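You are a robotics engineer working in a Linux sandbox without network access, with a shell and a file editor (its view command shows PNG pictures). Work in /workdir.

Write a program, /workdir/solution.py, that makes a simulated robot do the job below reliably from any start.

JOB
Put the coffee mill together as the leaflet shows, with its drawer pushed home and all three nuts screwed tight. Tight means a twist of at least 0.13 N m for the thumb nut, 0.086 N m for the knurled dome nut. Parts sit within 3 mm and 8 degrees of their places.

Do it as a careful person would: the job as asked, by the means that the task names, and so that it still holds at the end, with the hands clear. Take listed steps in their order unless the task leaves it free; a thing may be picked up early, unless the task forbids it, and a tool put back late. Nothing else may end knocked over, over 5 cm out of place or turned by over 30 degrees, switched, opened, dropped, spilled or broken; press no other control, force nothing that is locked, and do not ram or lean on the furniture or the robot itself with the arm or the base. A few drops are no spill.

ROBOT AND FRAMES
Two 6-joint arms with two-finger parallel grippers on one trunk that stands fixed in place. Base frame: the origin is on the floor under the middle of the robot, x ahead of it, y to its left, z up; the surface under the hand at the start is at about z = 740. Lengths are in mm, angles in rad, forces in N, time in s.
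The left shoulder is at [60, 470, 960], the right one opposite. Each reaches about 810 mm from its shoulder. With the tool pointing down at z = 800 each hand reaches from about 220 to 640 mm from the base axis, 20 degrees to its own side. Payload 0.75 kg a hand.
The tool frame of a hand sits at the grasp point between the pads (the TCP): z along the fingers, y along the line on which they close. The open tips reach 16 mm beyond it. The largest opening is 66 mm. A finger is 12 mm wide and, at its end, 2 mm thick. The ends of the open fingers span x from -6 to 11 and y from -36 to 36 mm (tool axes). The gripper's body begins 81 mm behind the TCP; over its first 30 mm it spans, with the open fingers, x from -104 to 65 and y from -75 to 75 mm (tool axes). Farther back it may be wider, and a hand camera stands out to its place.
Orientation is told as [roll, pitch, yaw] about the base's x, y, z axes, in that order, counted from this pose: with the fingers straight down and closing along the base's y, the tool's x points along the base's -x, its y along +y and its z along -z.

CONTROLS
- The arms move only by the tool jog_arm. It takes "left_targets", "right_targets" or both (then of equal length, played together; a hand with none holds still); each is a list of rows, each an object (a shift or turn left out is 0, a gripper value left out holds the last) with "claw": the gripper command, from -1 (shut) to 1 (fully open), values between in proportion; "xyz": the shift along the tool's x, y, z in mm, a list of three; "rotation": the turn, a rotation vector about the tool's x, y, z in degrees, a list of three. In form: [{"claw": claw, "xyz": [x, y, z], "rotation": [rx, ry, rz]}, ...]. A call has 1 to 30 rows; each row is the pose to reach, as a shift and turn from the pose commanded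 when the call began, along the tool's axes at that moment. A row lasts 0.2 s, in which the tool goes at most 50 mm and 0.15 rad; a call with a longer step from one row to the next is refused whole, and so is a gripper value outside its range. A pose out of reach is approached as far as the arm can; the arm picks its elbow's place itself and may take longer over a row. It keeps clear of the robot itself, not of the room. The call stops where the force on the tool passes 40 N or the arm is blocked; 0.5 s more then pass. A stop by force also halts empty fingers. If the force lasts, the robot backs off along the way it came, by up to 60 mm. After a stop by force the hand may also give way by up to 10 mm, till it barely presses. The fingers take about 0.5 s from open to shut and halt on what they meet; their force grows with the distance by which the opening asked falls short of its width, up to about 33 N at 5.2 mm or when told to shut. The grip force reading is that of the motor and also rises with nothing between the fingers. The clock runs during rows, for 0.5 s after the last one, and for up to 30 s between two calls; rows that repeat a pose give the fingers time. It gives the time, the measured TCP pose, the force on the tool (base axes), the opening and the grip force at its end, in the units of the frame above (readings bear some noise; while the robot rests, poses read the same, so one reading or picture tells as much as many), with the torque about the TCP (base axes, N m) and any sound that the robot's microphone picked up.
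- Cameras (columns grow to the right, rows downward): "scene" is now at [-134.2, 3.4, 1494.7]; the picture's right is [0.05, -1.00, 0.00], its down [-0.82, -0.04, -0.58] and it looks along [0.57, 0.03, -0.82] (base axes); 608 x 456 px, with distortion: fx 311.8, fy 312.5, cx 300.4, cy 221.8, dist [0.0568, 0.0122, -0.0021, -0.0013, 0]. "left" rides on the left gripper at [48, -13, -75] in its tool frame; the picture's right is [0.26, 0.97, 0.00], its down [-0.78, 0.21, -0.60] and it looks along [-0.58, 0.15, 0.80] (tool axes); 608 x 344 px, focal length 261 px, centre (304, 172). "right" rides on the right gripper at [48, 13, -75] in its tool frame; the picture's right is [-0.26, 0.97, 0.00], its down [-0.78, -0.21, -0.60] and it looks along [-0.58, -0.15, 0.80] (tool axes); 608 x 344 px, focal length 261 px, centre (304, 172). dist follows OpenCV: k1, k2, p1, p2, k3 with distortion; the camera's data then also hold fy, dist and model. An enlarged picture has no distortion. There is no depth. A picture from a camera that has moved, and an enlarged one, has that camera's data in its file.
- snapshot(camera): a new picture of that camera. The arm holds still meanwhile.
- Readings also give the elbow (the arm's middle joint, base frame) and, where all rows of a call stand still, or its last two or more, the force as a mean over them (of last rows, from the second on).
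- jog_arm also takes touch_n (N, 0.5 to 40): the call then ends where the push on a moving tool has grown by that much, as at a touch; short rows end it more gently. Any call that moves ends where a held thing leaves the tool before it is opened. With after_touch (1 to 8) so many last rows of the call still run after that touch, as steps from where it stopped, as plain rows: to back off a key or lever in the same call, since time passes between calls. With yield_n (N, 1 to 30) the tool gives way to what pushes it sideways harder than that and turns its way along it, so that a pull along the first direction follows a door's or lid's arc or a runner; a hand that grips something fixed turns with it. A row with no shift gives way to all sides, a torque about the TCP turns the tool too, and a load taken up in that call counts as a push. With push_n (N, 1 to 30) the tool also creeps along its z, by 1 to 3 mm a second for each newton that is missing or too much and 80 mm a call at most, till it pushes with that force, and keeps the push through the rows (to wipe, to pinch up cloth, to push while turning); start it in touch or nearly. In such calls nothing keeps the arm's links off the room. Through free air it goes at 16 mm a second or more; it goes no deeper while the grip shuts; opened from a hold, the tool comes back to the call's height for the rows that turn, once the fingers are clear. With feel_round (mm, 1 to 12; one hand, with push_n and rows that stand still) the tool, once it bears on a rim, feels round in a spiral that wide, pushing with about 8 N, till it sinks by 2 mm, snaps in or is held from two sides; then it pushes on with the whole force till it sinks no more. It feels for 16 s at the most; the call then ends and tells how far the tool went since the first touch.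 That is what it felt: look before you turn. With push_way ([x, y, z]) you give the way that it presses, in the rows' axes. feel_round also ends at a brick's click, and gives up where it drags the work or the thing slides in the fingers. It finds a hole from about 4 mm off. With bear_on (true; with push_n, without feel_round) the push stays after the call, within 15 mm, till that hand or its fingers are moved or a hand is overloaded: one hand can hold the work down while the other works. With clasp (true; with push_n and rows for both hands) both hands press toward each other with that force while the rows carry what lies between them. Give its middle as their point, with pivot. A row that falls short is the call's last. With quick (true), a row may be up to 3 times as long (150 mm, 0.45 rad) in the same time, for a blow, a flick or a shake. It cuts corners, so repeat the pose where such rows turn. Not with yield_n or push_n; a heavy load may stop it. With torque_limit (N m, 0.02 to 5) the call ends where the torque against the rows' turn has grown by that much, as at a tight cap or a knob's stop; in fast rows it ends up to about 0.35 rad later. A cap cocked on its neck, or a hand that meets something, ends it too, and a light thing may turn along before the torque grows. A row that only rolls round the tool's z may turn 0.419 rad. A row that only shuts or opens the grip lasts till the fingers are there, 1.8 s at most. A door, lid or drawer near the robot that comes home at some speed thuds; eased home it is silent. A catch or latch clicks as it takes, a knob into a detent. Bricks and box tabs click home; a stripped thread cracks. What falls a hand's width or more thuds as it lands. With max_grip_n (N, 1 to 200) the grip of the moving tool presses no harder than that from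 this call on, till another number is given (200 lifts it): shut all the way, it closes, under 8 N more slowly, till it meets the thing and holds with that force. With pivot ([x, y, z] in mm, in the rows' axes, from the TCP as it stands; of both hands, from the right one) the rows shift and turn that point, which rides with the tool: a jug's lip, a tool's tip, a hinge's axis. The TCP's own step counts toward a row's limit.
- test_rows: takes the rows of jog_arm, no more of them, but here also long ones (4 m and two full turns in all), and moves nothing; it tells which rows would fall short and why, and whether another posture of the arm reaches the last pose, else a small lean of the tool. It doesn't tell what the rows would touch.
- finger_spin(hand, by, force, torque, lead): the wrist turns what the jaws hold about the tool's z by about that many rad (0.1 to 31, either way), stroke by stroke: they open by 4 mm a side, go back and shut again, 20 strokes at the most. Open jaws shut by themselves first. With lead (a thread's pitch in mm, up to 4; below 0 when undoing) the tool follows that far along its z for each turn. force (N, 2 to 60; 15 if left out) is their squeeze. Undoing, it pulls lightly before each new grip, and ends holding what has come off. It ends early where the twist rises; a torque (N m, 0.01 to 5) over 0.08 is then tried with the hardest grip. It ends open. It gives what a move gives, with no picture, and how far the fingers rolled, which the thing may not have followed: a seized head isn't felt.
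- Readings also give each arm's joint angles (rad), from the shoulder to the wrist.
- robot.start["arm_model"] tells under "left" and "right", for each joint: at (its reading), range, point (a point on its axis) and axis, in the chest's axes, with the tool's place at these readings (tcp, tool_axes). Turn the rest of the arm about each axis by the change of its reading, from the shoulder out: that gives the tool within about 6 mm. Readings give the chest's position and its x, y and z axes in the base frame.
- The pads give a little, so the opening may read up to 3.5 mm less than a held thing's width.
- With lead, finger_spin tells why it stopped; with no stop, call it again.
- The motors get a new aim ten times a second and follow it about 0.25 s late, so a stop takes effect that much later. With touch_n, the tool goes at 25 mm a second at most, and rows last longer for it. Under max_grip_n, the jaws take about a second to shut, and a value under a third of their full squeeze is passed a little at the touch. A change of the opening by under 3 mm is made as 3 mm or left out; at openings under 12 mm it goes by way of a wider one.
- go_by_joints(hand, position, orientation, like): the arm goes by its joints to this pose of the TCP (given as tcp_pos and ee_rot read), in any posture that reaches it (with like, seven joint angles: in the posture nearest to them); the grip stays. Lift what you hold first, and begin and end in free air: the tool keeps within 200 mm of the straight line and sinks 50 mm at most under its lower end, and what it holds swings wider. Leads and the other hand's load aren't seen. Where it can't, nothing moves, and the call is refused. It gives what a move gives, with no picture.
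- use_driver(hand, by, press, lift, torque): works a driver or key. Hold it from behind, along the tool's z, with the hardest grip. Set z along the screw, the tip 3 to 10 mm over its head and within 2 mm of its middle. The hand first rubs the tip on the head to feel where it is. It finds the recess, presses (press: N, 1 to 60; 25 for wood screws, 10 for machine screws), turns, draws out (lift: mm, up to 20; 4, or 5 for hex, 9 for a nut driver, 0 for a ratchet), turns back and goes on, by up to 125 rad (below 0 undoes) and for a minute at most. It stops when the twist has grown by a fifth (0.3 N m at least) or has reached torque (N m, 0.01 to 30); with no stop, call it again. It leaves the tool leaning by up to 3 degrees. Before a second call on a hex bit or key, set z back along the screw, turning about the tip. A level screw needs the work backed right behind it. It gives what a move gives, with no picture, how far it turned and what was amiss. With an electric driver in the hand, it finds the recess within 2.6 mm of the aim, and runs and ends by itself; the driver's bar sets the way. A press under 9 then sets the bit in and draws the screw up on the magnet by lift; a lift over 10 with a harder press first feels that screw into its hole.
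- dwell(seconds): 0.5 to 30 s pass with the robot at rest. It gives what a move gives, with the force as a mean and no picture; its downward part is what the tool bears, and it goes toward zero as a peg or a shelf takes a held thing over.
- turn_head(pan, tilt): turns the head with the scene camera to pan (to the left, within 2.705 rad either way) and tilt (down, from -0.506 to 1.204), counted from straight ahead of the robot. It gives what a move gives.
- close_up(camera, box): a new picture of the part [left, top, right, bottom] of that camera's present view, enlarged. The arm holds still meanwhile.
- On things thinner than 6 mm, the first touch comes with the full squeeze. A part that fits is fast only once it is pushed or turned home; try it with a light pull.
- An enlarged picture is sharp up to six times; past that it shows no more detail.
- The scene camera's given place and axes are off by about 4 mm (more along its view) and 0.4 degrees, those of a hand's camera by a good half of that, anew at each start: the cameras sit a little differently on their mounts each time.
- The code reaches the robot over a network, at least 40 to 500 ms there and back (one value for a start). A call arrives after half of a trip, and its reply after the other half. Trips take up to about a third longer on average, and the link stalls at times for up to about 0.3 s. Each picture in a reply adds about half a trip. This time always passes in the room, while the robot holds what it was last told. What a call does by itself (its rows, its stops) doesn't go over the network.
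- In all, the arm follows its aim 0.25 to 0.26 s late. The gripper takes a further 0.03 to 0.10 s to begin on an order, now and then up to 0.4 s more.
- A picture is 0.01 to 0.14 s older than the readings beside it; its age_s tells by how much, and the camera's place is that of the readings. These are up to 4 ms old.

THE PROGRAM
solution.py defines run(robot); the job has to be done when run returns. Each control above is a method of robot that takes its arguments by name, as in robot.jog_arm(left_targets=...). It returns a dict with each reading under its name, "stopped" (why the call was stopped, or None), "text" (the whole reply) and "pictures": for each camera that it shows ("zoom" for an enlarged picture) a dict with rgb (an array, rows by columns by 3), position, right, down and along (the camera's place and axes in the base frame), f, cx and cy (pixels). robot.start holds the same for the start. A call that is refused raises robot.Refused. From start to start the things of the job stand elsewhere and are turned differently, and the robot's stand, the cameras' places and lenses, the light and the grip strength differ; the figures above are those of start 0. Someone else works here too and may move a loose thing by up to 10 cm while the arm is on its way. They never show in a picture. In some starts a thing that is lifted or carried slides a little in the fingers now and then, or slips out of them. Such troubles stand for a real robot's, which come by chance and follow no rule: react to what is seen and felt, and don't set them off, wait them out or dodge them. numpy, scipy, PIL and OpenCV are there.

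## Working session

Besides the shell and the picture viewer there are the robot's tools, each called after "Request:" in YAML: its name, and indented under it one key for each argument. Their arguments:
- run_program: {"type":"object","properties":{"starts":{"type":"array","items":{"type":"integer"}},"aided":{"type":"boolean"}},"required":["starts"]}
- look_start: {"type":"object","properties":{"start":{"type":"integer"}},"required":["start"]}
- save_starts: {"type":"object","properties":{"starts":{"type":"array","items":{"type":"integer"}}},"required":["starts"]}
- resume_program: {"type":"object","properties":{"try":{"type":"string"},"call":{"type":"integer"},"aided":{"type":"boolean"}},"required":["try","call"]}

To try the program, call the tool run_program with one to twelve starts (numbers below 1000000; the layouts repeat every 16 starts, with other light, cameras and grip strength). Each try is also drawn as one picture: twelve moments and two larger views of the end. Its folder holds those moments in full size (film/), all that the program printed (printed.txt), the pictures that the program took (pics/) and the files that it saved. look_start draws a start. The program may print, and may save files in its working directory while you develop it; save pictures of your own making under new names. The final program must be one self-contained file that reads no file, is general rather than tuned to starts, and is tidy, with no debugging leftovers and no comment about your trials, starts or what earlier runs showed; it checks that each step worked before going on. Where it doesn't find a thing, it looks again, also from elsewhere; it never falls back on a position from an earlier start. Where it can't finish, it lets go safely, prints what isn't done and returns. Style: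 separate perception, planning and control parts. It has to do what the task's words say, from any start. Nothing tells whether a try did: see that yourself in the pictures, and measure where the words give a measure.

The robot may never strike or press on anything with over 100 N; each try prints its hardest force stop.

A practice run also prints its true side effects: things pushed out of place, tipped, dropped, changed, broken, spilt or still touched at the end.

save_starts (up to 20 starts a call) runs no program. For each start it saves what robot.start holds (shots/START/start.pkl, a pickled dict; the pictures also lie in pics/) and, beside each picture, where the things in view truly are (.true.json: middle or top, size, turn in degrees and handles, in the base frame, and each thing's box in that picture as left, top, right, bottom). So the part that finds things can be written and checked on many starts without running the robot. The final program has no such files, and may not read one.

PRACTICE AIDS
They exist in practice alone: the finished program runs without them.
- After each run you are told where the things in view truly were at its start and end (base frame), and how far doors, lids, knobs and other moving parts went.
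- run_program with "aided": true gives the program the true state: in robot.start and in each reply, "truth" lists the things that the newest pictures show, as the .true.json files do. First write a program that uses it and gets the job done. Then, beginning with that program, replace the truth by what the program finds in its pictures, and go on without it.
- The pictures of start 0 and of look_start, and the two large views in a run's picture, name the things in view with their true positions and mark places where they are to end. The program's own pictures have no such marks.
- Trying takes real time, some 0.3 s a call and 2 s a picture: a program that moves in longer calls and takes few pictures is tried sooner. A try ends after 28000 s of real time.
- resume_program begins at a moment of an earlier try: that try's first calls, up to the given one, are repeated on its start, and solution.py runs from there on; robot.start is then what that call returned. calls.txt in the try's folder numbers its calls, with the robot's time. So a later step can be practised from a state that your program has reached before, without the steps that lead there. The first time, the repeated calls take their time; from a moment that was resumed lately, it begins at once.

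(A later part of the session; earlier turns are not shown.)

View /workdir/pics/a.png

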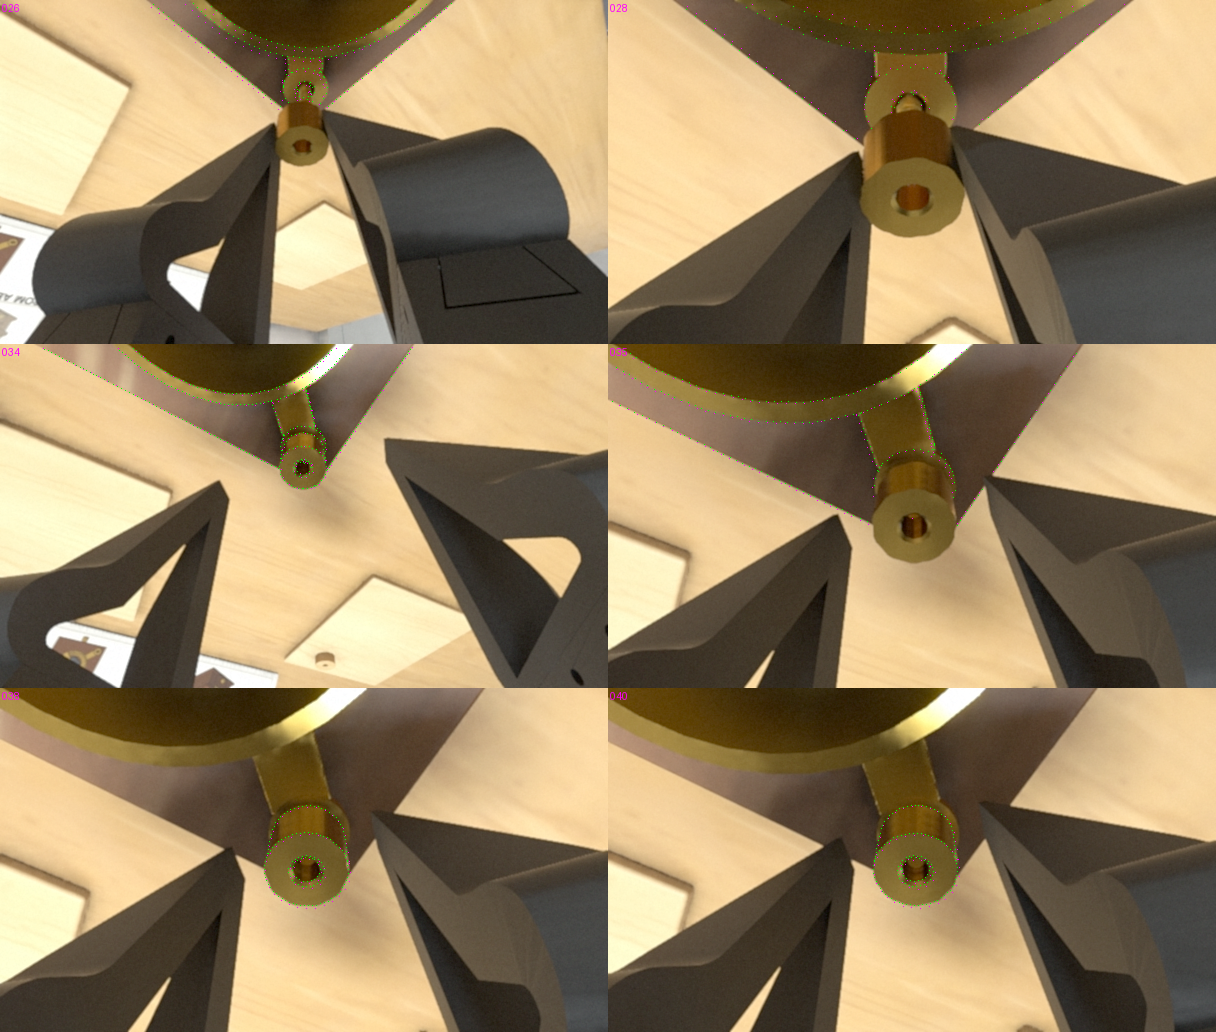

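```bash
cd /workdir && wc -l src/*.py dev/*.py && cat solution.py && cat dev/lib.py dev/x.py
```

```text
   207 src/a_geometry.py
   112 src/b_shapes.py
   230 src/c_fit.py
    51 src/d_cameras.py
   267 src/d_survey.py
    53 src/e_kin.py
   292 src/f_plan.py
   241 src/g_hand.py
   277 src/h_job.py
   142 src/i_steps.py
    16 dev/an1.py
    17 dev/an2.py
    11 dev/an3.py
    12 dev/an4.py
    11 dev/an5.py
    21 dev/an6.py
     5 dev/an7.py
     7 dev/an8.py
    15 dev/an9.py
    47 dev/base.py
    15 dev/blk.py
    12 dev/col.py
    27 dev/fitbox.py
    23 dev/fitdrawer.py
    35 dev/fitfinger.py
    65 dev/fitparts.py
    17 dev/front.py
    70 dev/lib.py
    24 dev/plantest.py
    16 dev/plot.py
    19 dev/surv.py
    11 dev/surv1.py
    10 dev/t.py
    88 dev/viz.py
    12 dev/x.py
  2478 total
exec(open('/workdir/dev/lib.py').read()); exec(open('/workdir/dev/x.py').read())
def run(robot):
    job=restore(robot,'/workdir/runs/017_start1/hopper.pkl'); bench=job.bench
    job.arms={n:h.arm for n,h in job.hands.items()}
    bench.fitted[2].pose[2,3]=60.7; bench.fitted[3].pose[2,3]=87.0
    for k in (4,5):
        fit_part(job,STEPS[k]); screw_thumb_nut(job,STEPS[k]); print(tr(job,'thumb')); save(job,'nut%d'%k)
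    fit_part(job,STEPS[6]); save(job,'crank')
    fit_part(job,STEPS[7]); print(tr(job,'crank','dome')); save(job,'dome')
    screw_dome_nut(job,STEPS[7]); save(job,'tight'); job.park(job.hands['right']); truth(job,'')
import json, glob, pickle, sys, time, os
from PIL import Image
for _f in sorted(glob.glob('/workdir/src/*.py')): exec(compile(open(_f).read(),_f,'exec'))
np.set_printoptions(precision=2,suppress=True,linewidth=200)
def load(path):
    path=path[:-4] if path.endswith('.png') else path
    d=json.load(open(path+'.json')); d['rgb']=np.array(Image.open(path+'.png').convert('RGB')); return View(d)
def draw(view,bodies,screens=(),scale=1,gamma=0.7,spacing=3,img=None,col=(0,255,0)):
    if img is None:
        img=(255*(view.rgb/255.)**gamma).astype(np.uint8); img=cv2.resize(img,None,fx=scale,fy=scale,interpolation=cv2.INTER_CUBIC)
    if bodies:
        o=Outline(view,bodies,screens,spacing=spacing,most=3000)
        for p in o.pixels:
            x,y=np.round((p+.5)*scale-.5).astype(int); img[y:y+(2 if scale>1.6 else 1),x:x+(2 if scale>1.6 else 1)]=col
    return img
def sheet(imgs,out,cols=2):
    h=max(i.shape[0] for i in imgs); w=max(i.shape[1] for i in imgs)
    W=np.zeros((h*((len(imgs)+cols-1)//cols),w*cols,3),np.uint8)
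    for k,i in enumerate(imgs): W[(k//cols)*h:(k//cols)*h+i.shape[0],(k%cols)*w:(k%cols)*w+i.shape[1]]=i
    Image.fromarray(W).save(out)
def g6(a,b): return gap(a,b)*np.r_[1,1,1,57.3,57.3,57.3]
def true_pose(t,mesh):
    """pose from a truth item (tilt direction unknown)"""
    T=upright(*t['centre'],t['yaw']); return T@shift(-mesh.middle)
def pack(v): return dict(rgb=v.rgb,f=v.focal,cx=v.centre[0]+.5,cy=v.centre[1]+.5,right=v.pose[:3,0],down=v.pose[:3,1],along=v.pose[:3,2],position=v.pose[:3,3])
_fit_near=fit_near; LOG={'n':0,'link':None,'on':True}
def fit_near(views,shape,expected,cov,reach,screens=(),*a,**k):
    f=_fit_near(views,shape,expected,cov,reach,screens,*a,**k)
    if LOG['on'] and sys._getframe(1).f_code.co_name!='fit_best' and sys._getframe(2).f_code.co_name!='fit_best':
        LOG['n']+=1; nm=[k.name for k in KINDS.values() if k.mesh is shape[0][0]]; nm=nm[0] if nm else 'other'
        print('  [%d] %s %.2f n%d'%(LOG['n'],nm,f.score,f.count),np.round(g6(expected,f.pose),1))
        os.makedirs('fits',exist_ok=True)
        im=draw(views[0],[(m,expected@p) for m,p in shape],screens,col=(255,0,255),spacing=9)
        Image.fromarray(draw(views[0],[(m,f.pose@p) for m,p in shape],screens,img=im,spacing=4)).save('fits/%03d.png'%LOG['n'])
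    return f
_call=Link.call
def _counted(self,name,**k):
    self.count=getattr(self,'count',0)+1
    r=_call(self,name,**k)
    if r.get('truth'): self.truth=r['truth']
    if r.get('stopped'): print('  STOP',self.count,name,r['stopped'])
    for line in r['text'].split('\n'):
        if 'sound' in line or 'heard' in line: print('  SOUND',self.count,line)
    return r
Link.call=_counted
def truth(job,*names):
    T=job.link.call('snapshot',camera='scene').get('truth',[])
    for t in T:
        if any(n in t['name'] for n in names): print('  TRUE',t['name'],t['centre'],t['yaw'],t.get('tilt'),{k:v for k,v in t.items() if k not in('name','centre','yaw','tilt','size','box','foot_top_z')})
    return T
class _P(pickle.Pickler):
    def persistent_id(s,o):
        if isinstance(o,Link): return 'link'
        for n,v in globals().items():
            if o is v and isinstance(v,(Mesh,type)): return 'g:'+n
        if isinstance(o,Kind): return 'k:'+o.name
        if isinstance(o,Mesh):
            for n,v in BOARDS.items():
                if o is v: return 'b:'+n
def save(job,tag):
    if job.bench: views,job.bench.views,job.bench.plan=job.bench.views,[],None
    with open(tag+'.pkl','wb') as f: _P(f).dump((job.link.count,job))
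    job.bench.views=views
    print('== SAVED',tag,'call',job.link.count)
def restore(robot,path):
    link=Link(robot)
    class U(pickle.Unpickler):
        def persistent_load(s,p): return link if p=='link' else {'g':globals(),'k':KINDS,'b':BOARDS}[p[0]][p[2:]]
    link.count,job=U(open(path,'rb')).load()
    return job
def rows(hand,R,**k):
    return hand.link.call('jog_arm',**{hand.name+'_targets':R},**k)
def roll(hand,deg,**k):
    n=int(np.ceil(abs(deg)/k.pop('rate',23)))
    return rows(hand,[{'rotation':[0,0,deg*(i+1)/n]} for i in range(n)],**k)
def tr(job,*names):
    T=job.link.call('snapshot',camera='scene').get('truth',[])
    return [(t['name'][-5:],*t['centre'],t['yaw']) for t in T if (any(n in t['name'] for n in names) and t['centre'][2]>800) or 'box' in t['name']]
def tq(hand,n=4):
    v=[hand.reading('ft_torque')[2]]
    for i in range(n): hand.link.call('dwell',seconds=0.5); v.append(hand.reading('ft_torque')[2])
    return np.array(v)
```

```bash
cd /workdir && cat src/a_geometry.py src/b_shapes.py src/c_fit.py
```

```text
from functools import cached_property
from itertools import product

import cv2
import numpy as np
from scipy.spatial import ConvexHull
from scipy.spatial.transform import Rotation

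# =============================================================================
# Geometry. Lengths are in mm; a pose is a 4 x 4 matrix.
# =============================================================================

X, Y, Z = np.eye(3)
ORIGIN = np.zeros(3)
TOOL_DOWN = np.diag([-1.0, 1.0, -1.0, 1.0])


def unit(v):
    v = np.asarray(v, float)
    return v / np.maximum(np.linalg.norm(v, axis=-1, keepdims=True), 1e-12)


def length(v):
    return float(np.linalg.norm(v))


def pose_of(axes, origin):
    pose = np.eye(4)
    pose[:3, :3], pose[:3, 3] = axes, origin
    return pose


def shift(x, y=None, z=None):
    return pose_of(np.eye(3), x if y is None else (x, y, z))


def spin(rotvec, about=(0.0, 0.0, 0.0)):
    """A turn by a rotation vector (rad) about a point."""
    axes = Rotation.from_rotvec(rotvec).as_matrix()
    return pose_of(axes, np.asarray(about) - axes @ about)


def turn(axis, degrees, about=(0.0, 0.0, 0.0)):
    return spin(unit(axis) * np.radians(degrees), about)


def inverse(pose):
    return pose_of(pose[:3, :3].T, -pose[:3, :3].T @ pose[:3, 3])


def apply(pose, points):
    return np.asarray(points, float) @ pose[:3, :3].T + pose[:3, 3]


def rotvec_of(pose):
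    return Rotation.from_matrix(pose[:3, :3]).as_rotvec()


def gap(start, end):
    """Shift and rotation vector, in base axes, that lead from one pose to another."""
    return np.r_[end[:3, 3] - start[:3, 3], rotvec_of(end @ inverse(start))]


def moved(pose, step):
    """The pose after a step as gap() gives it."""
    return shift(step[:3]) @ spin(step[3:], pose[:3, 3]) @ pose


def between(start, end, share):
    return moved(start, gap(start, end) * share)


def degrees_between(a, b):
    return float(np.degrees(np.arccos(np.clip(unit(a) @ unit(b), -1.0, 1.0))))


def wrap(degrees, period=360.0):
    return (degrees + period / 2) % period - period / 2


def heading(v):
    return float(np.degrees(np.arctan2(v[1], v[0])))


def yaw_of(pose):
    return float(np.degrees(np.arctan2(pose[1, 0] - pose[0, 1], pose[0, 0] + pose[1, 1])))


def tilt_of(pose):
    return degrees_between(pose[:3, 2], Z)


def upright(x, y, z, yaw=0.0):
    return shift(x, y, z) @ turn(Z, yaw)


def cross_matrix(v):
    return np.array([[0.0, -v[2], v[1]], [v[2], 0.0, -v[0]], [-v[1], v[0], 0.0]])


class Mesh:
    """A body made of flat four-sided faces, joined from lofts."""

    CREASE = np.cos(np.radians(33.0))

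    def __init__(self, *lofts):
        corners, faces, edges, sides = [], [], [], []
        first_corner = first_face = 0
        for rings in lofts:
            count, n = rings.shape[:2]
            ring, k = np.meshgrid(np.arange(count - 1), np.arange(n), indexing="ij")
            low, low_next = ring * n + k, ring * n + (k + 1) % n
            faces.append(np.stack([low, low_next, low_next + n, low + n], -1).reshape(-1, 4) + first_corner)
            along = np.stack([low, low + n], -1), np.stack([ring * n + (k - 1) % n, low], -1)
            around = np.stack([low, low_next], -1), np.stack([(ring - 1) % (count - 1) * n + k, low], -1)
            for ends, neighbours in (along, around):
                edges.append(ends.reshape(-1, 2) + first_corner)
                sides.append(neighbours.reshape(-1, 2) + first_face)
            corners.append(rings.reshape(-1, 3))
            first_corner += count * n
            first_face += (count - 1) * n
        self.corners = np.concatenate(corners)
        self.faces = self.corners[np.concatenate(faces)]
        self.normals = unit(np.cross(self.faces[:, 2] - self.faces[:, 0], self.faces[:, 3] - self.faces[:, 1]))
        self.offsets = np.einsum("ij,ij->i", self.normals, self.faces.mean(1))
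        self.edges, self.sides = np.concatenate(edges), np.concatenate(sides)
        self.real = np.linalg.norm(np.diff(self.corners[self.edges], axis=1)[:, 0], axis=1) > 0.05
        self.crease = np.einsum("ij,ij->i", *self.normals[self.sides.T]) < self.CREASE
        self.middle = (self.corners.min(0) + self.corners.max(0)) / 2
        self.radius = float(np.linalg.norm(self.corners - self.middle, axis=1).max())

    @cached_property
    def skin(self):
        """Points all over the surface, some 4 mm apart."""
        points = []
        for a, b, c, d in self.faces:
            u = np.linspace(0, 1, 2 + int(max(length(b - a), length(c - d)) / 4))[:, None, None]
            v = np.linspace(0, 1, 2 + int(max(length(d - a), length(c - b)) / 4))[:, None]
            points.append(((a + (b - a) * u) * (1 - v) + (d + (c - d) * u) * v).reshape(-1, 3))
        points = np.concatenate(points)
        return points[np.unique(np.round(points / 2.5), axis=0, return_index=True)[1]]

    def outline(self, eye):
        """The numbers of the edges that show as lines from a point, if nothing is in front."""
        one, other = (self.normals @ eye > self.offsets)[self.sides.T]
        return np.flatnonzero(self.real & ((one != other) | (self.crease & one)))

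    def hides(self, eye, points, slack=0.4):
        """Which of the points lie behind this body, seen from a point."""
        hidden = np.zeros(len(points), bool)
        rays = points - eye
        reach = np.linalg.norm(rays, axis=1)
        rays = rays / reach[:, None]
        centre = self.middle - eye
        near = np.flatnonzero(centre @ centre - (rays @ centre) ** 2 < self.radius ** 2)
        front = self.normals @ eye > self.offsets
        if len(near) == 0 or not front.any():
            return hidden
        faces = self.faces[front] - eye
        walls = np.cross(faces, np.roll(faces, -1, 1)).astype(np.float32)
        close = rays[near].astype(np.float32)
        inside = close @ walls[:, 0].T <= 0
        for k in (1, 2, 3):
            inside &= close @ walls[:, k].T <= 0
        ray, face = np.nonzero(inside)
        normals = self.normals[front][face]
        facing = np.minimum(np.einsum("ij,ij->i", normals, rays[near[ray]]), -1e-9)
        depth = (self.offsets[front][face] - normals @ eye) / facing
        hidden[near[ray[(depth > 0) & (depth < reach[near[ray]] - slack)]]] = True
        return hidden


def circle(radius, z, n=24, phase=0.0):
    angles = np.radians(phase) + np.arange(n) * 2 * np.pi / n
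    return np.stack([radius * np.cos(angles), radius * np.sin(angles), np.full(n, z)], 1)


def polygon(across, sides, z, angles, phase=0.0):
    """Points at these angles on a regular polygon that has a flat facing the angle phase."""
    off = np.radians(wrap(np.asarray(angles, float) - phase, 360.0 / sides))
    radius = across / 2 / np.cos(off)
    angles = np.radians(angles)
    return np.stack([radius * np.cos(angles), radius * np.sin(angles), np.full(len(angles), z)], 1)


def rectangle(xs, ys, z):
    return np.array([[xs[0], ys[0], z], [xs[1], ys[0], z], [xs[1], ys[1], z], [xs[0], ys[1], z]], float)


def capped(*rings):
    """A loft through rings, listed upwards on the outside, and closed at both ends."""
    ends = [ring.mean(0) + (ring - ring.mean(0)) * 1e-4 for ring in (rings[0], rings[-1])]
    return np.array([ends[0], *rings, ends[1]])


def looped(*rings):
    """A loft through rings, up the outside and down the inside."""
    return np.array([*rings, rings[0]])


def block(xs, ys, zs):
    return capped(rectangle(xs, ys, zs[0]), rectangle(xs, ys, zs[1]))


def lathe(profile, n=24, hollow=False):
    rings = [circle(radius, z, n) for radius, z in profile]
    return looped(*rings) if hollow else capped(*rings)

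# =============================================================================
# Perception: the shapes of the parts, each standing on z = 0 as it does in the mill.
# =============================================================================

TABLE_Z = 740.0
BOARD_Z = 750.0
HERE = np.eye(4)
HEX_CORNERS = np.arange(30.0, 360.0, 60.0)
ROUND = np.arange(0.0, 360.0, 15.0)

LID_Z = 86.0
POCKET_Z = 74.0
STUD_XY = 52.0
STUD_TOP = 102.7


def box_mesh():
    """The drawer's opening faces -y."""
    angles = [30, 45, 90, 135, 150, 210, 225, 270, 315, 330]
    lid = capped(polygon(140, 4, POCKET_Z + 0.6, angles), polygon(140, 4, LID_Z - 0.1, angles),
                 polygon(45.9, 6, LID_Z, angles), polygon(45.9, 6, POCKET_Z + 0.7, angles))
    walls = [block((-60, -29.2), (-60, 60), (9.5, 42.5)), block((29.2, 60), (-60, 60), (9.5, 42.5)),
             block((-29.2, 29.2), (30, 60), (9.5, 42.5)), block((-60, 60), (-60, 60), (42.5, POCKET_Z - 2))]
    stud = lathe([(2.8, LID_Z), (2.8, STUD_TOP - 1), (1.8, STUD_TOP)], 16)
    floor = POCKET_Z + 0.7
    washer = lathe([(16.1, floor), (16.1, floor + 0.1), (6.9, floor + 0.1), (6.9, floor)], hollow=True)
    bore = lathe([(4.6, floor), (4.6, floor + 0.1), (4.4, floor + 0.1), (4.4, floor)], hollow=True)
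    return Mesh(lid, block((-70, 70), (-70, 70), (0, 9.2)), *walls, washer, bore,
                block((-25, 25), (-60.3, -60), (54.2, 66)),
                *(stud + [side * STUD_XY, side * STUD_XY, 0] for side in (1, -1)))


def drawer_mesh():
    """The knob points to -y."""
    outside, inside = ((-28, 28), (-31.6, 57)), ((-24.2, 24.2), (-32.1, 53.2))
    tray = capped(rectangle(*outside, 0), rectangle(*outside, 30.5), rectangle(*inside, 30.5), rectangle(*inside, 3.9))
    knob = lathe([(5, 0), (5, 4.9), (7.9, 4.9), (7.9, 16.1), (5, 19)], 20)
    return Mesh(tray, block((-29, 29), (-38, -31.6), (0.8, 38.2)), apply(shift(0, -38, 19.9) @ turn(X, 90), knob))


def ring_mesh():
    return Mesh(looped(polygon(44, 6, 0, ROUND), polygon(44, 6, 24, ROUND), circle(16, 24), circle(16, 0)))


def spindle_mesh():
    return Mesh(lathe([(3, 0), (4, 1), (4, 14), (12.6, 14), (12.6, 19.5), (7.8, 36), (5, 36), (5, 85)]),
                capped(polygon(7.2, 6, 85, HEX_CORNERS), polygon(7.2, 6, 96.7, HEX_CORNERS)),
                lathe([(2.4, 96.7), (2.4, 106.7), (1.6, 107.5)], 16))


def hopper_mesh():
    """The ears lie along x, the bridge along y."""
    lofts = [lathe([(33.1, 0), (33.1, 11.9), (31.1, 11.9), (42, 41.8), (38.9, 41.8), (28, 11.9), (28, 0)], 32, True),
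             lathe([(11.05, 40.8), (11.05, 51.9), (7.5, 51.9), (5.65, 49.6), (5.65, 40.8)], hollow=True)]
    ear = lathe([(11.05, 0), (11.05, 3.6), (4.7, 3.6), (3.9, 2.8), (3.9, 0)], 20, True) + X * STUD_XY * 2 ** 0.5
    for side in (HERE, turn(Z, 180)):
        for loft in (ear, block((32, 64.5), (-8, 8), (0, 3.1)), block((-5.9, 5.9), (9.5, 41.7), (42.4, 50.2))):
            lofts.append(apply(side, loft))
    return Mesh(*lofts)


def crank_mesh():
    """The hub is on the z axis, the knob towards x."""
    hub = looped(circle(10, 0), circle(10, 12), polygon(7.8, 6, 12, ROUND), polygon(7.8, 6, 0, ROUND))
    knob = lathe([(7.5, 4.5), (11.2, 11), (12.1, 30.1), (8, 36)]) + X * 80
    return Mesh(hub, block((8.4, 85.5), (-5.45, 5.45), (0, 4.5)), knob)


def thumb_nut_mesh():
    return Mesh(lathe([(9.9, 0), (9.9, 16), (4.2, 16), (3.3, 15.1), (3.3, 0)], hollow=True))


def dome_nut_mesh():
    dome = [(10.7 * np.cos(angle), 10.2 + 10.8 * np.sin(angle)) for angle in np.radians(np.arange(0, 81, 16))]
    return Mesh(lathe([(10.8, 0), (10.8, 10.2), *dome]))


def finger_lofts(opening, root):
    """Both fingers in the tool frame, from their tips back to z = root."""
    def section(z):
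        back = (16.0 - z) / 50
        inner = opening / 2 + 0.2 + 4.76 * back
        return rectangle((-1.33 - 17.7 * back, 8.67 + 9.8 * back), (inner, inner + 1.4 + 16.4 * back), z)

    finger = capped(section(root), section(16.0))
    return [finger, (finger * [1, -1, 1])[:, ::-1]]


def finger_lines(opening):
    """The fingers' ends with the notches in their faces: lines that are fixed to the hand."""
    def section(z):
        back, inner = (-1.82 - z) / 50, opening / 2 + 0.2 + 4.76 * (16.0 - z) / 50
        return rectangle((2.41 - 17.7 * back, 2.41 + 10.0 * back), (inner - 0.01, inner), z)

    notch = capped(section(-42.0), section(-1.83))
    return Mesh(*finger_lofts(opening, -42.0), notch, (notch * [1, -1, 1])[:, ::-1])


def finger_screen(opening):
    """A little more than all that the fingers hide from the hand's camera."""
    inner = opening / 2
    blade = capped(rectangle((-34, 26), (inner + 7.6, inner + 34), -72), rectangle((-21.5, 20), (inner + 4.7, inner + 26), -38),
                   rectangle((-1.8, 9.2), (inner - 0.2, inner + 2.2), 16.5))
    knuckle = capped(rectangle((-32, 36), (inner + 9, inner + 40), -72), rectangle((-28, 36), (inner + 9, inner + 36), -54),
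                     rectangle((-21.5, 20), (inner + 9, inner + 26), -38))
    return Mesh(*(side for loft in (blade, knuckle) for side in (loft, (loft * [1, -1, 1])[:, ::-1])))


BOX, DRAWER, RING, SPINDLE = box_mesh(), drawer_mesh(), ring_mesh(), spindle_mesh()
HOPPER, CRANK, THUMB_NUT, DOME_NUT = hopper_mesh(), crank_mesh(), thumb_nut_mesh(), dome_nut_mesh()
CUP = Mesh(lathe([(16, 0), (16, 14), (4.5, 14), (4.5, 0)], hollow=True))

# =============================================================================
# Perception: fitting the shapes to the edges in pictures.
# =============================================================================


class View:
    """A picture without distortion, with its camera's pose."""

    def __init__(self, picture):
        self.rgb = np.asarray(picture["rgb"])
        self.size = np.array(self.rgb.shape[1::-1])
        self.focal = float(picture["f"])
        self.centre = np.array([picture["cx"], picture["cy"]], float) - 0.5
        axes = np.stack([picture["right"], picture["down"], picture["along"]], 1)
        self.pose = pose_of(Rotation.from_matrix(axes).as_matrix(), picture["position"])
        self.screens = []
        self._slopes = {}

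    @property
    def eye(self):
        return self.pose[:3, 3]

    @cached_property
    def edge_map(self):
        return EdgeMap(self)

    def project(self, points):
        local = apply(inverse(self.pose), points)
        return self.centre + self.focal * local[..., :2] / np.maximum(local[..., 2:], 1.0)

    def rays(self, pixels):
        flat = (np.asarray(pixels, float) - self.centre) / self.focal
        return unit(np.concatenate([flat, np.ones_like(flat[..., :1])], -1) @ self.pose[:3, :3].T)

    def on_level(self, pixels, z):
        rays = self.rays(pixels)
        return self.eye + rays * (z - self.eye[2]) / rays[..., 2:]

    def holds(self, pixels, border=2):
        return np.all((pixels >= border) & (pixels <= self.size - 1 - border), axis=-1)

    def slopes(self, blur):
        """The relative change of each colour per pixel, to the right and downwards."""
        if blur not in self._slopes:
            light = cv2.GaussianBlur(np.log(self.rgb.astype(np.float32) + 25.0), (0, 0), blur)
            self._slopes[blur] = [cv2.Scharr(light, -1, *way) * (blur / 13.0) for way in ((1, 0), (0, 1))]
        return self._slopes[blur]

    def hidden(self, points, bodies):
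        hidden = np.zeros(len(points), bool)
        for mesh, pose in bodies:
            back, rest = inverse(pose), np.flatnonzero(~hidden)
            hidden[rest] = mesh.hides(apply(back, self.eye), apply(back, points[rest]))
        return hidden


class Outline:
    """Evenly spaced points on the lines that some bodies show in a view."""

    def __init__(self, view, bodies, screens=(), spacing=5.0, most=700):
        ends, owners, numbers = [], [], []
        for k, (mesh, pose) in enumerate(bodies):
            edges = mesh.outline(apply(inverse(pose), view.eye))
            ends.append(apply(pose, mesh.corners[mesh.edges[edges]]))
            owners.append(np.full(len(edges), k))
            numbers.append(edges)
        ends, owners, numbers = np.concatenate(ends), np.concatenate(owners), np.concatenate(numbers)
        ahead = ((ends - view.eye) @ view.pose[:3, 2]).min(1) > 5.0
        spans = np.linalg.norm(np.diff(view.project(ends), axis=1)[:, 0], axis=1)
        total = np.r_[0.0, np.cumsum(np.minimum(spans, 2000.0) * ahead)]
        marks = np.arange(spacing / 2, total[-1], max(spacing, total[-1] / (4 * most)))
        edge = np.searchsorted(total, marks, side="right") - 1
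        share = (marks - total[edge]) / (total[edge + 1] - total[edge])
        ways = ends[edge, 1] - ends[edge, 0]
        points = ends[edge, 0] + ways * share[:, None]
        keep = np.flatnonzero(view.holds(view.project(points), 3))
        keep = keep[::1 + len(keep) // (2 * most)]
        keep = keep[~view.hidden(points[keep], [*view.screens, *screens, *bodies])]
        self.view, self.points = view, points[keep]
        self.owners, self.edges, self.shares = owners[edge[keep]], numbers[edge[keep]], share[keep]
        self.pixels = view.project(self.points)
        along = unit(view.project(self.points + unit(ways[keep]) * 0.1) - self.pixels)
        self.normals = along[:, ::-1] * [1.0, -1.0]

    def __len__(self):
        return len(self.points)

    def contrast(self, reach, blur):
        """How strong an edge along the line is at each pixel's step across it."""
        steps = np.arange(-reach, reach + 1)
        spots = (self.pixels[:, None] + self.normals[:, None] * steps[:, None]).astype(np.float32)
        side = (self.normals[:, None, ::-1] * [1.5, -1.5]).astype(np.float32)
        dx, dy = (sum(cv2.remap(slope, spots + k * side, None, cv2.INTER_LINEAR) for k in (-1, 0, 1)) / 3
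                  for slope in self.view.slopes(blur))
        nx, ny = self.normals.T[:, :, None, None]
        return np.linalg.norm(dx * nx + dy * ny, axis=2), np.linalg.norm(dy * nx - dx * ny, axis=2)

    def edges_near(self, reach, blur=1.0, count=4):
        """For each point the offsets and weights of the strongest edges within reach."""
        across, along = self.contrast(reach + 1, blur)
        before, here, after = across[:, :-2], across[:, 1:-1], across[:, 2:]
        clear = np.maximum(here - 1.5 * along[:, 1:-1] - EDGE_FLOOR, 0.0) * ((here > before) & (here >= after))
        fine = 0.5 * (before - after) / np.minimum(before - 2 * here + after, -1e-9)
        best = np.argsort(-clear, axis=1)[:, :count]
        clear = np.take_along_axis(clear, best, 1)
        return best - reach + np.clip(np.take_along_axis(fine, best, 1), -0.5, 0.5), clear / (clear + EDGE_HALF)

    def leverage(self, origin):
        """How far each point moves across its line, in pixels, per step of the bodies."""
        axes = self.view.pose[:3, :3]
        local = (self.points - self.view.eye) @ axes
        depth = local[:, 2:]
        slant = -(self.normals * local[:, :2]).sum(1, keepdims=True) / depth
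        push = (self.view.focal / depth * np.hstack([self.normals, slant])) @ axes.T
        return np.hstack([push, np.cross(self.points - origin, push)])


EDGE_FLOOR = 0.012
EDGE_HALF = 0.06


def doubt(mm, degrees, lever=(0.0, 0.0, 0.0)):
    """The covariance of a pose that may shift, and turn about a point at lever from its origin."""
    spread = np.diag(np.r_[np.ones(3) * mm, np.radians(np.ones(3) * degrees)])
    spread[:3, 3:] = cross_matrix(np.asarray(lever, float)) @ spread[3:, 3:]
    return spread @ spread.T


class Fit:
    """A pose, with the share of its outline that lies on edges and what doubt is left."""

    def __init__(self, pose, score=0.0, count=0, covariance=None):
        self.pose, self.score, self.count, self.covariance = pose, score, count, covariance


def fit_pose(views, shape, start, covariance, prior=None, screens=(), reaches=(12, 8, 5, 3, 3)):
    """Moves a shape, a list of meshes with their poses in it, onto the edges in the views."""
    prior = start if prior is None else prior
    stiffness = np.linalg.inv(covariance)
    pose, score, count, normal = start, 0.0, 0, stiffness
    for reach in reaches:
        bodies = [(mesh, pose @ place) for mesh, place in shape]
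        outlines = [line for line in (Outline(view, bodies, screens) for view in views) if len(line)]
        count = sum(map(len, outlines))
        if count < 12:
            return Fit(pose, 0.0, count, covariance)
        found = [line.edges_near(reach, 1.0 if reach < 10 else 1.6) for line in outlines]
        offsets, strengths = (np.concatenate(part) for part in zip(*found))
        leverage = np.concatenate([line.leverage(pose[:3, 3]) for line in outlines])
        step, strain = np.zeros(6), gap(prior, pose)
        for width in np.geomspace(reach / 1.5, max(0.6, reach / 6), 6):
            misses = offsets - (leverage @ step)[:, None]
            weights = strengths * np.exp(-0.5 * (misses / width) ** 2)
            weights = weights / (weights.sum(1, keepdims=True) + 0.15)
            weights = weights * (0.25 / (width ** 2 + 0.3))
            normal = leverage.T @ (leverage * weights.sum(1, keepdims=True)) + stiffness
            step = np.linalg.solve(normal, leverage.T @ (weights * offsets).sum(1) - stiffness @ strain)
        misses = offsets - (leverage @ step)[:, None]
        score = float((strengths * np.exp(-0.5 * (misses / 1.0) ** 2)).max(1).mean())
        pose = moved(pose, step)
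    return Fit(pose, score, count, np.linalg.inv(normal))


class EdgeMap:
    """A view's edges, sorted by direction and widened, to slide outlines over."""

    DIRECTIONS = 12

    def __init__(self, view, shrink=2):
        self.view, self.shrink = view, shrink
        dx, dy = view.slopes(1.0 if shrink < 3 else 1.6)
        xx, yy, xy = (cv2.GaussianBlur((a * b).sum(2), (0, 0), 1.0) for a, b in ((dx, dx), (dy, dy), (dx, dy)))
        strength = np.maximum(np.hypot(xx - yy, 2 * xy) ** 0.5 - 1.5 * EDGE_FLOOR, 0.0)
        strength, angle = strength / (strength + EDGE_HALF), 0.5 * np.arctan2(2 * xy, xx - yy)
        self.layers = []
        for k in range(self.DIRECTIONS):
            layer = strength * np.cos(angle - np.pi * k / self.DIRECTIONS) ** 12
            layer = cv2.GaussianBlur(cv2.dilate(layer, np.ones((3, 3), np.uint8)), (0, 0), 0.6 * shrink)
            self.layers.append(layer[::shrink, ::shrink])
        self.layers = np.array(self.layers, np.float32)

    def slide(self, outline, reach):
        """The outline's mean match for every shift within reach pixels, and those shifts."""
        n = int(np.ceil(reach / self.shrink))
        height, width = self.layers.shape[1:]
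        angles = np.arctan2(outline.normals[:, 1], outline.normals[:, 0])
        layers = np.round(angles * self.DIRECTIONS / np.pi).astype(int) % self.DIRECTIONS
        total = np.zeros((2 * n + 1, 2 * n + 1), np.float32)
        for layer, (x, y) in zip(layers, np.round(outline.pixels / self.shrink).astype(int)):
            left, top, right, bottom = max(x - n, 0), max(y - n, 0), min(x + n + 1, width), min(y + n + 1, height)
            total[top - y + n:bottom - y + n, left - x + n:right - x + n] += self.layers[layer, top:bottom, left:right]
        return total / max(len(outline), 1), np.arange(-n, n + 1) * self.shrink

    def best_shifts(self, outline, reach, count=1):
        total, shifts = self.slide(outline, reach)
        rows, columns = np.nonzero(total >= cv2.dilate(total, np.ones((5, 5), np.uint8)))
        order = np.argsort(-total[rows, columns])[:count]
        return [(float(total[rows[k], columns[k]]), np.array([shifts[columns[k]], shifts[rows[k]]])) for k in order]


def fit_near(views, shape, expected, covariance, reach, screens=(), rolls=(-3.0, 0.0, 3.0), scales=(1.0,)):
    """Fits a shape that may lie up to reach mm beside where it is expected."""
    view, starts = views[0], []
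    edges = view.edge_map
    middle = apply(expected @ shape[0][1], shape[0][0].middle)
    ray, pixel = middle - view.eye, view.project(middle)
    pixels = reach * view.focal / max(ray @ view.pose[:3, 2], 30.0)
    for roll in rolls:
        for scale in scales:
            pose = shift(ray * (scale - 1)) @ turn(ray, roll, middle) @ expected
            outline = Outline(view, [(mesh, pose @ place) for mesh, place in shape], screens, 6.0, 250)
            for match, offset in edges.best_shifts(outline, pixels, 2):
                starts.append((match, shift(view.rays(pixel + offset) * length(ray) * scale - ray * scale) @ pose))
    starts.sort(key=lambda start: -start[0])
    fits = [fit_pose(views, shape, pose, covariance, expected, screens) for _, pose in starts[:3]]
    return max(fits, key=lambda fit: fit.score)


def fit_best(view, shape, guesses, covariance, reach, screens=(), least_count=20):
    """Fits a shape that lies within reach mm of one of many guesses."""
    starts = []
    for guess in guesses:
        middle = apply(guess @ shape[0][1], shape[0][0].middle)
        outline = Outline(view, [(mesh, guess @ place) for mesh, place in shape], screens, 6.0, 150)
        match = view.edge_map.best_shifts(outline, reach * view.focal / length(middle - view.eye))[0][0]
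        starts.append((match * min(len(outline) / least_count, 1.0), guess))
    starts.sort(key=lambda start: -start[0])
    fits = [fit_near([view], shape, guess, covariance, reach, screens, (0.0,)) for _, guess in starts[:2]]
    return max(fits, key=lambda fit: fit.score * min(fit.count / least_count, 1.0))
```

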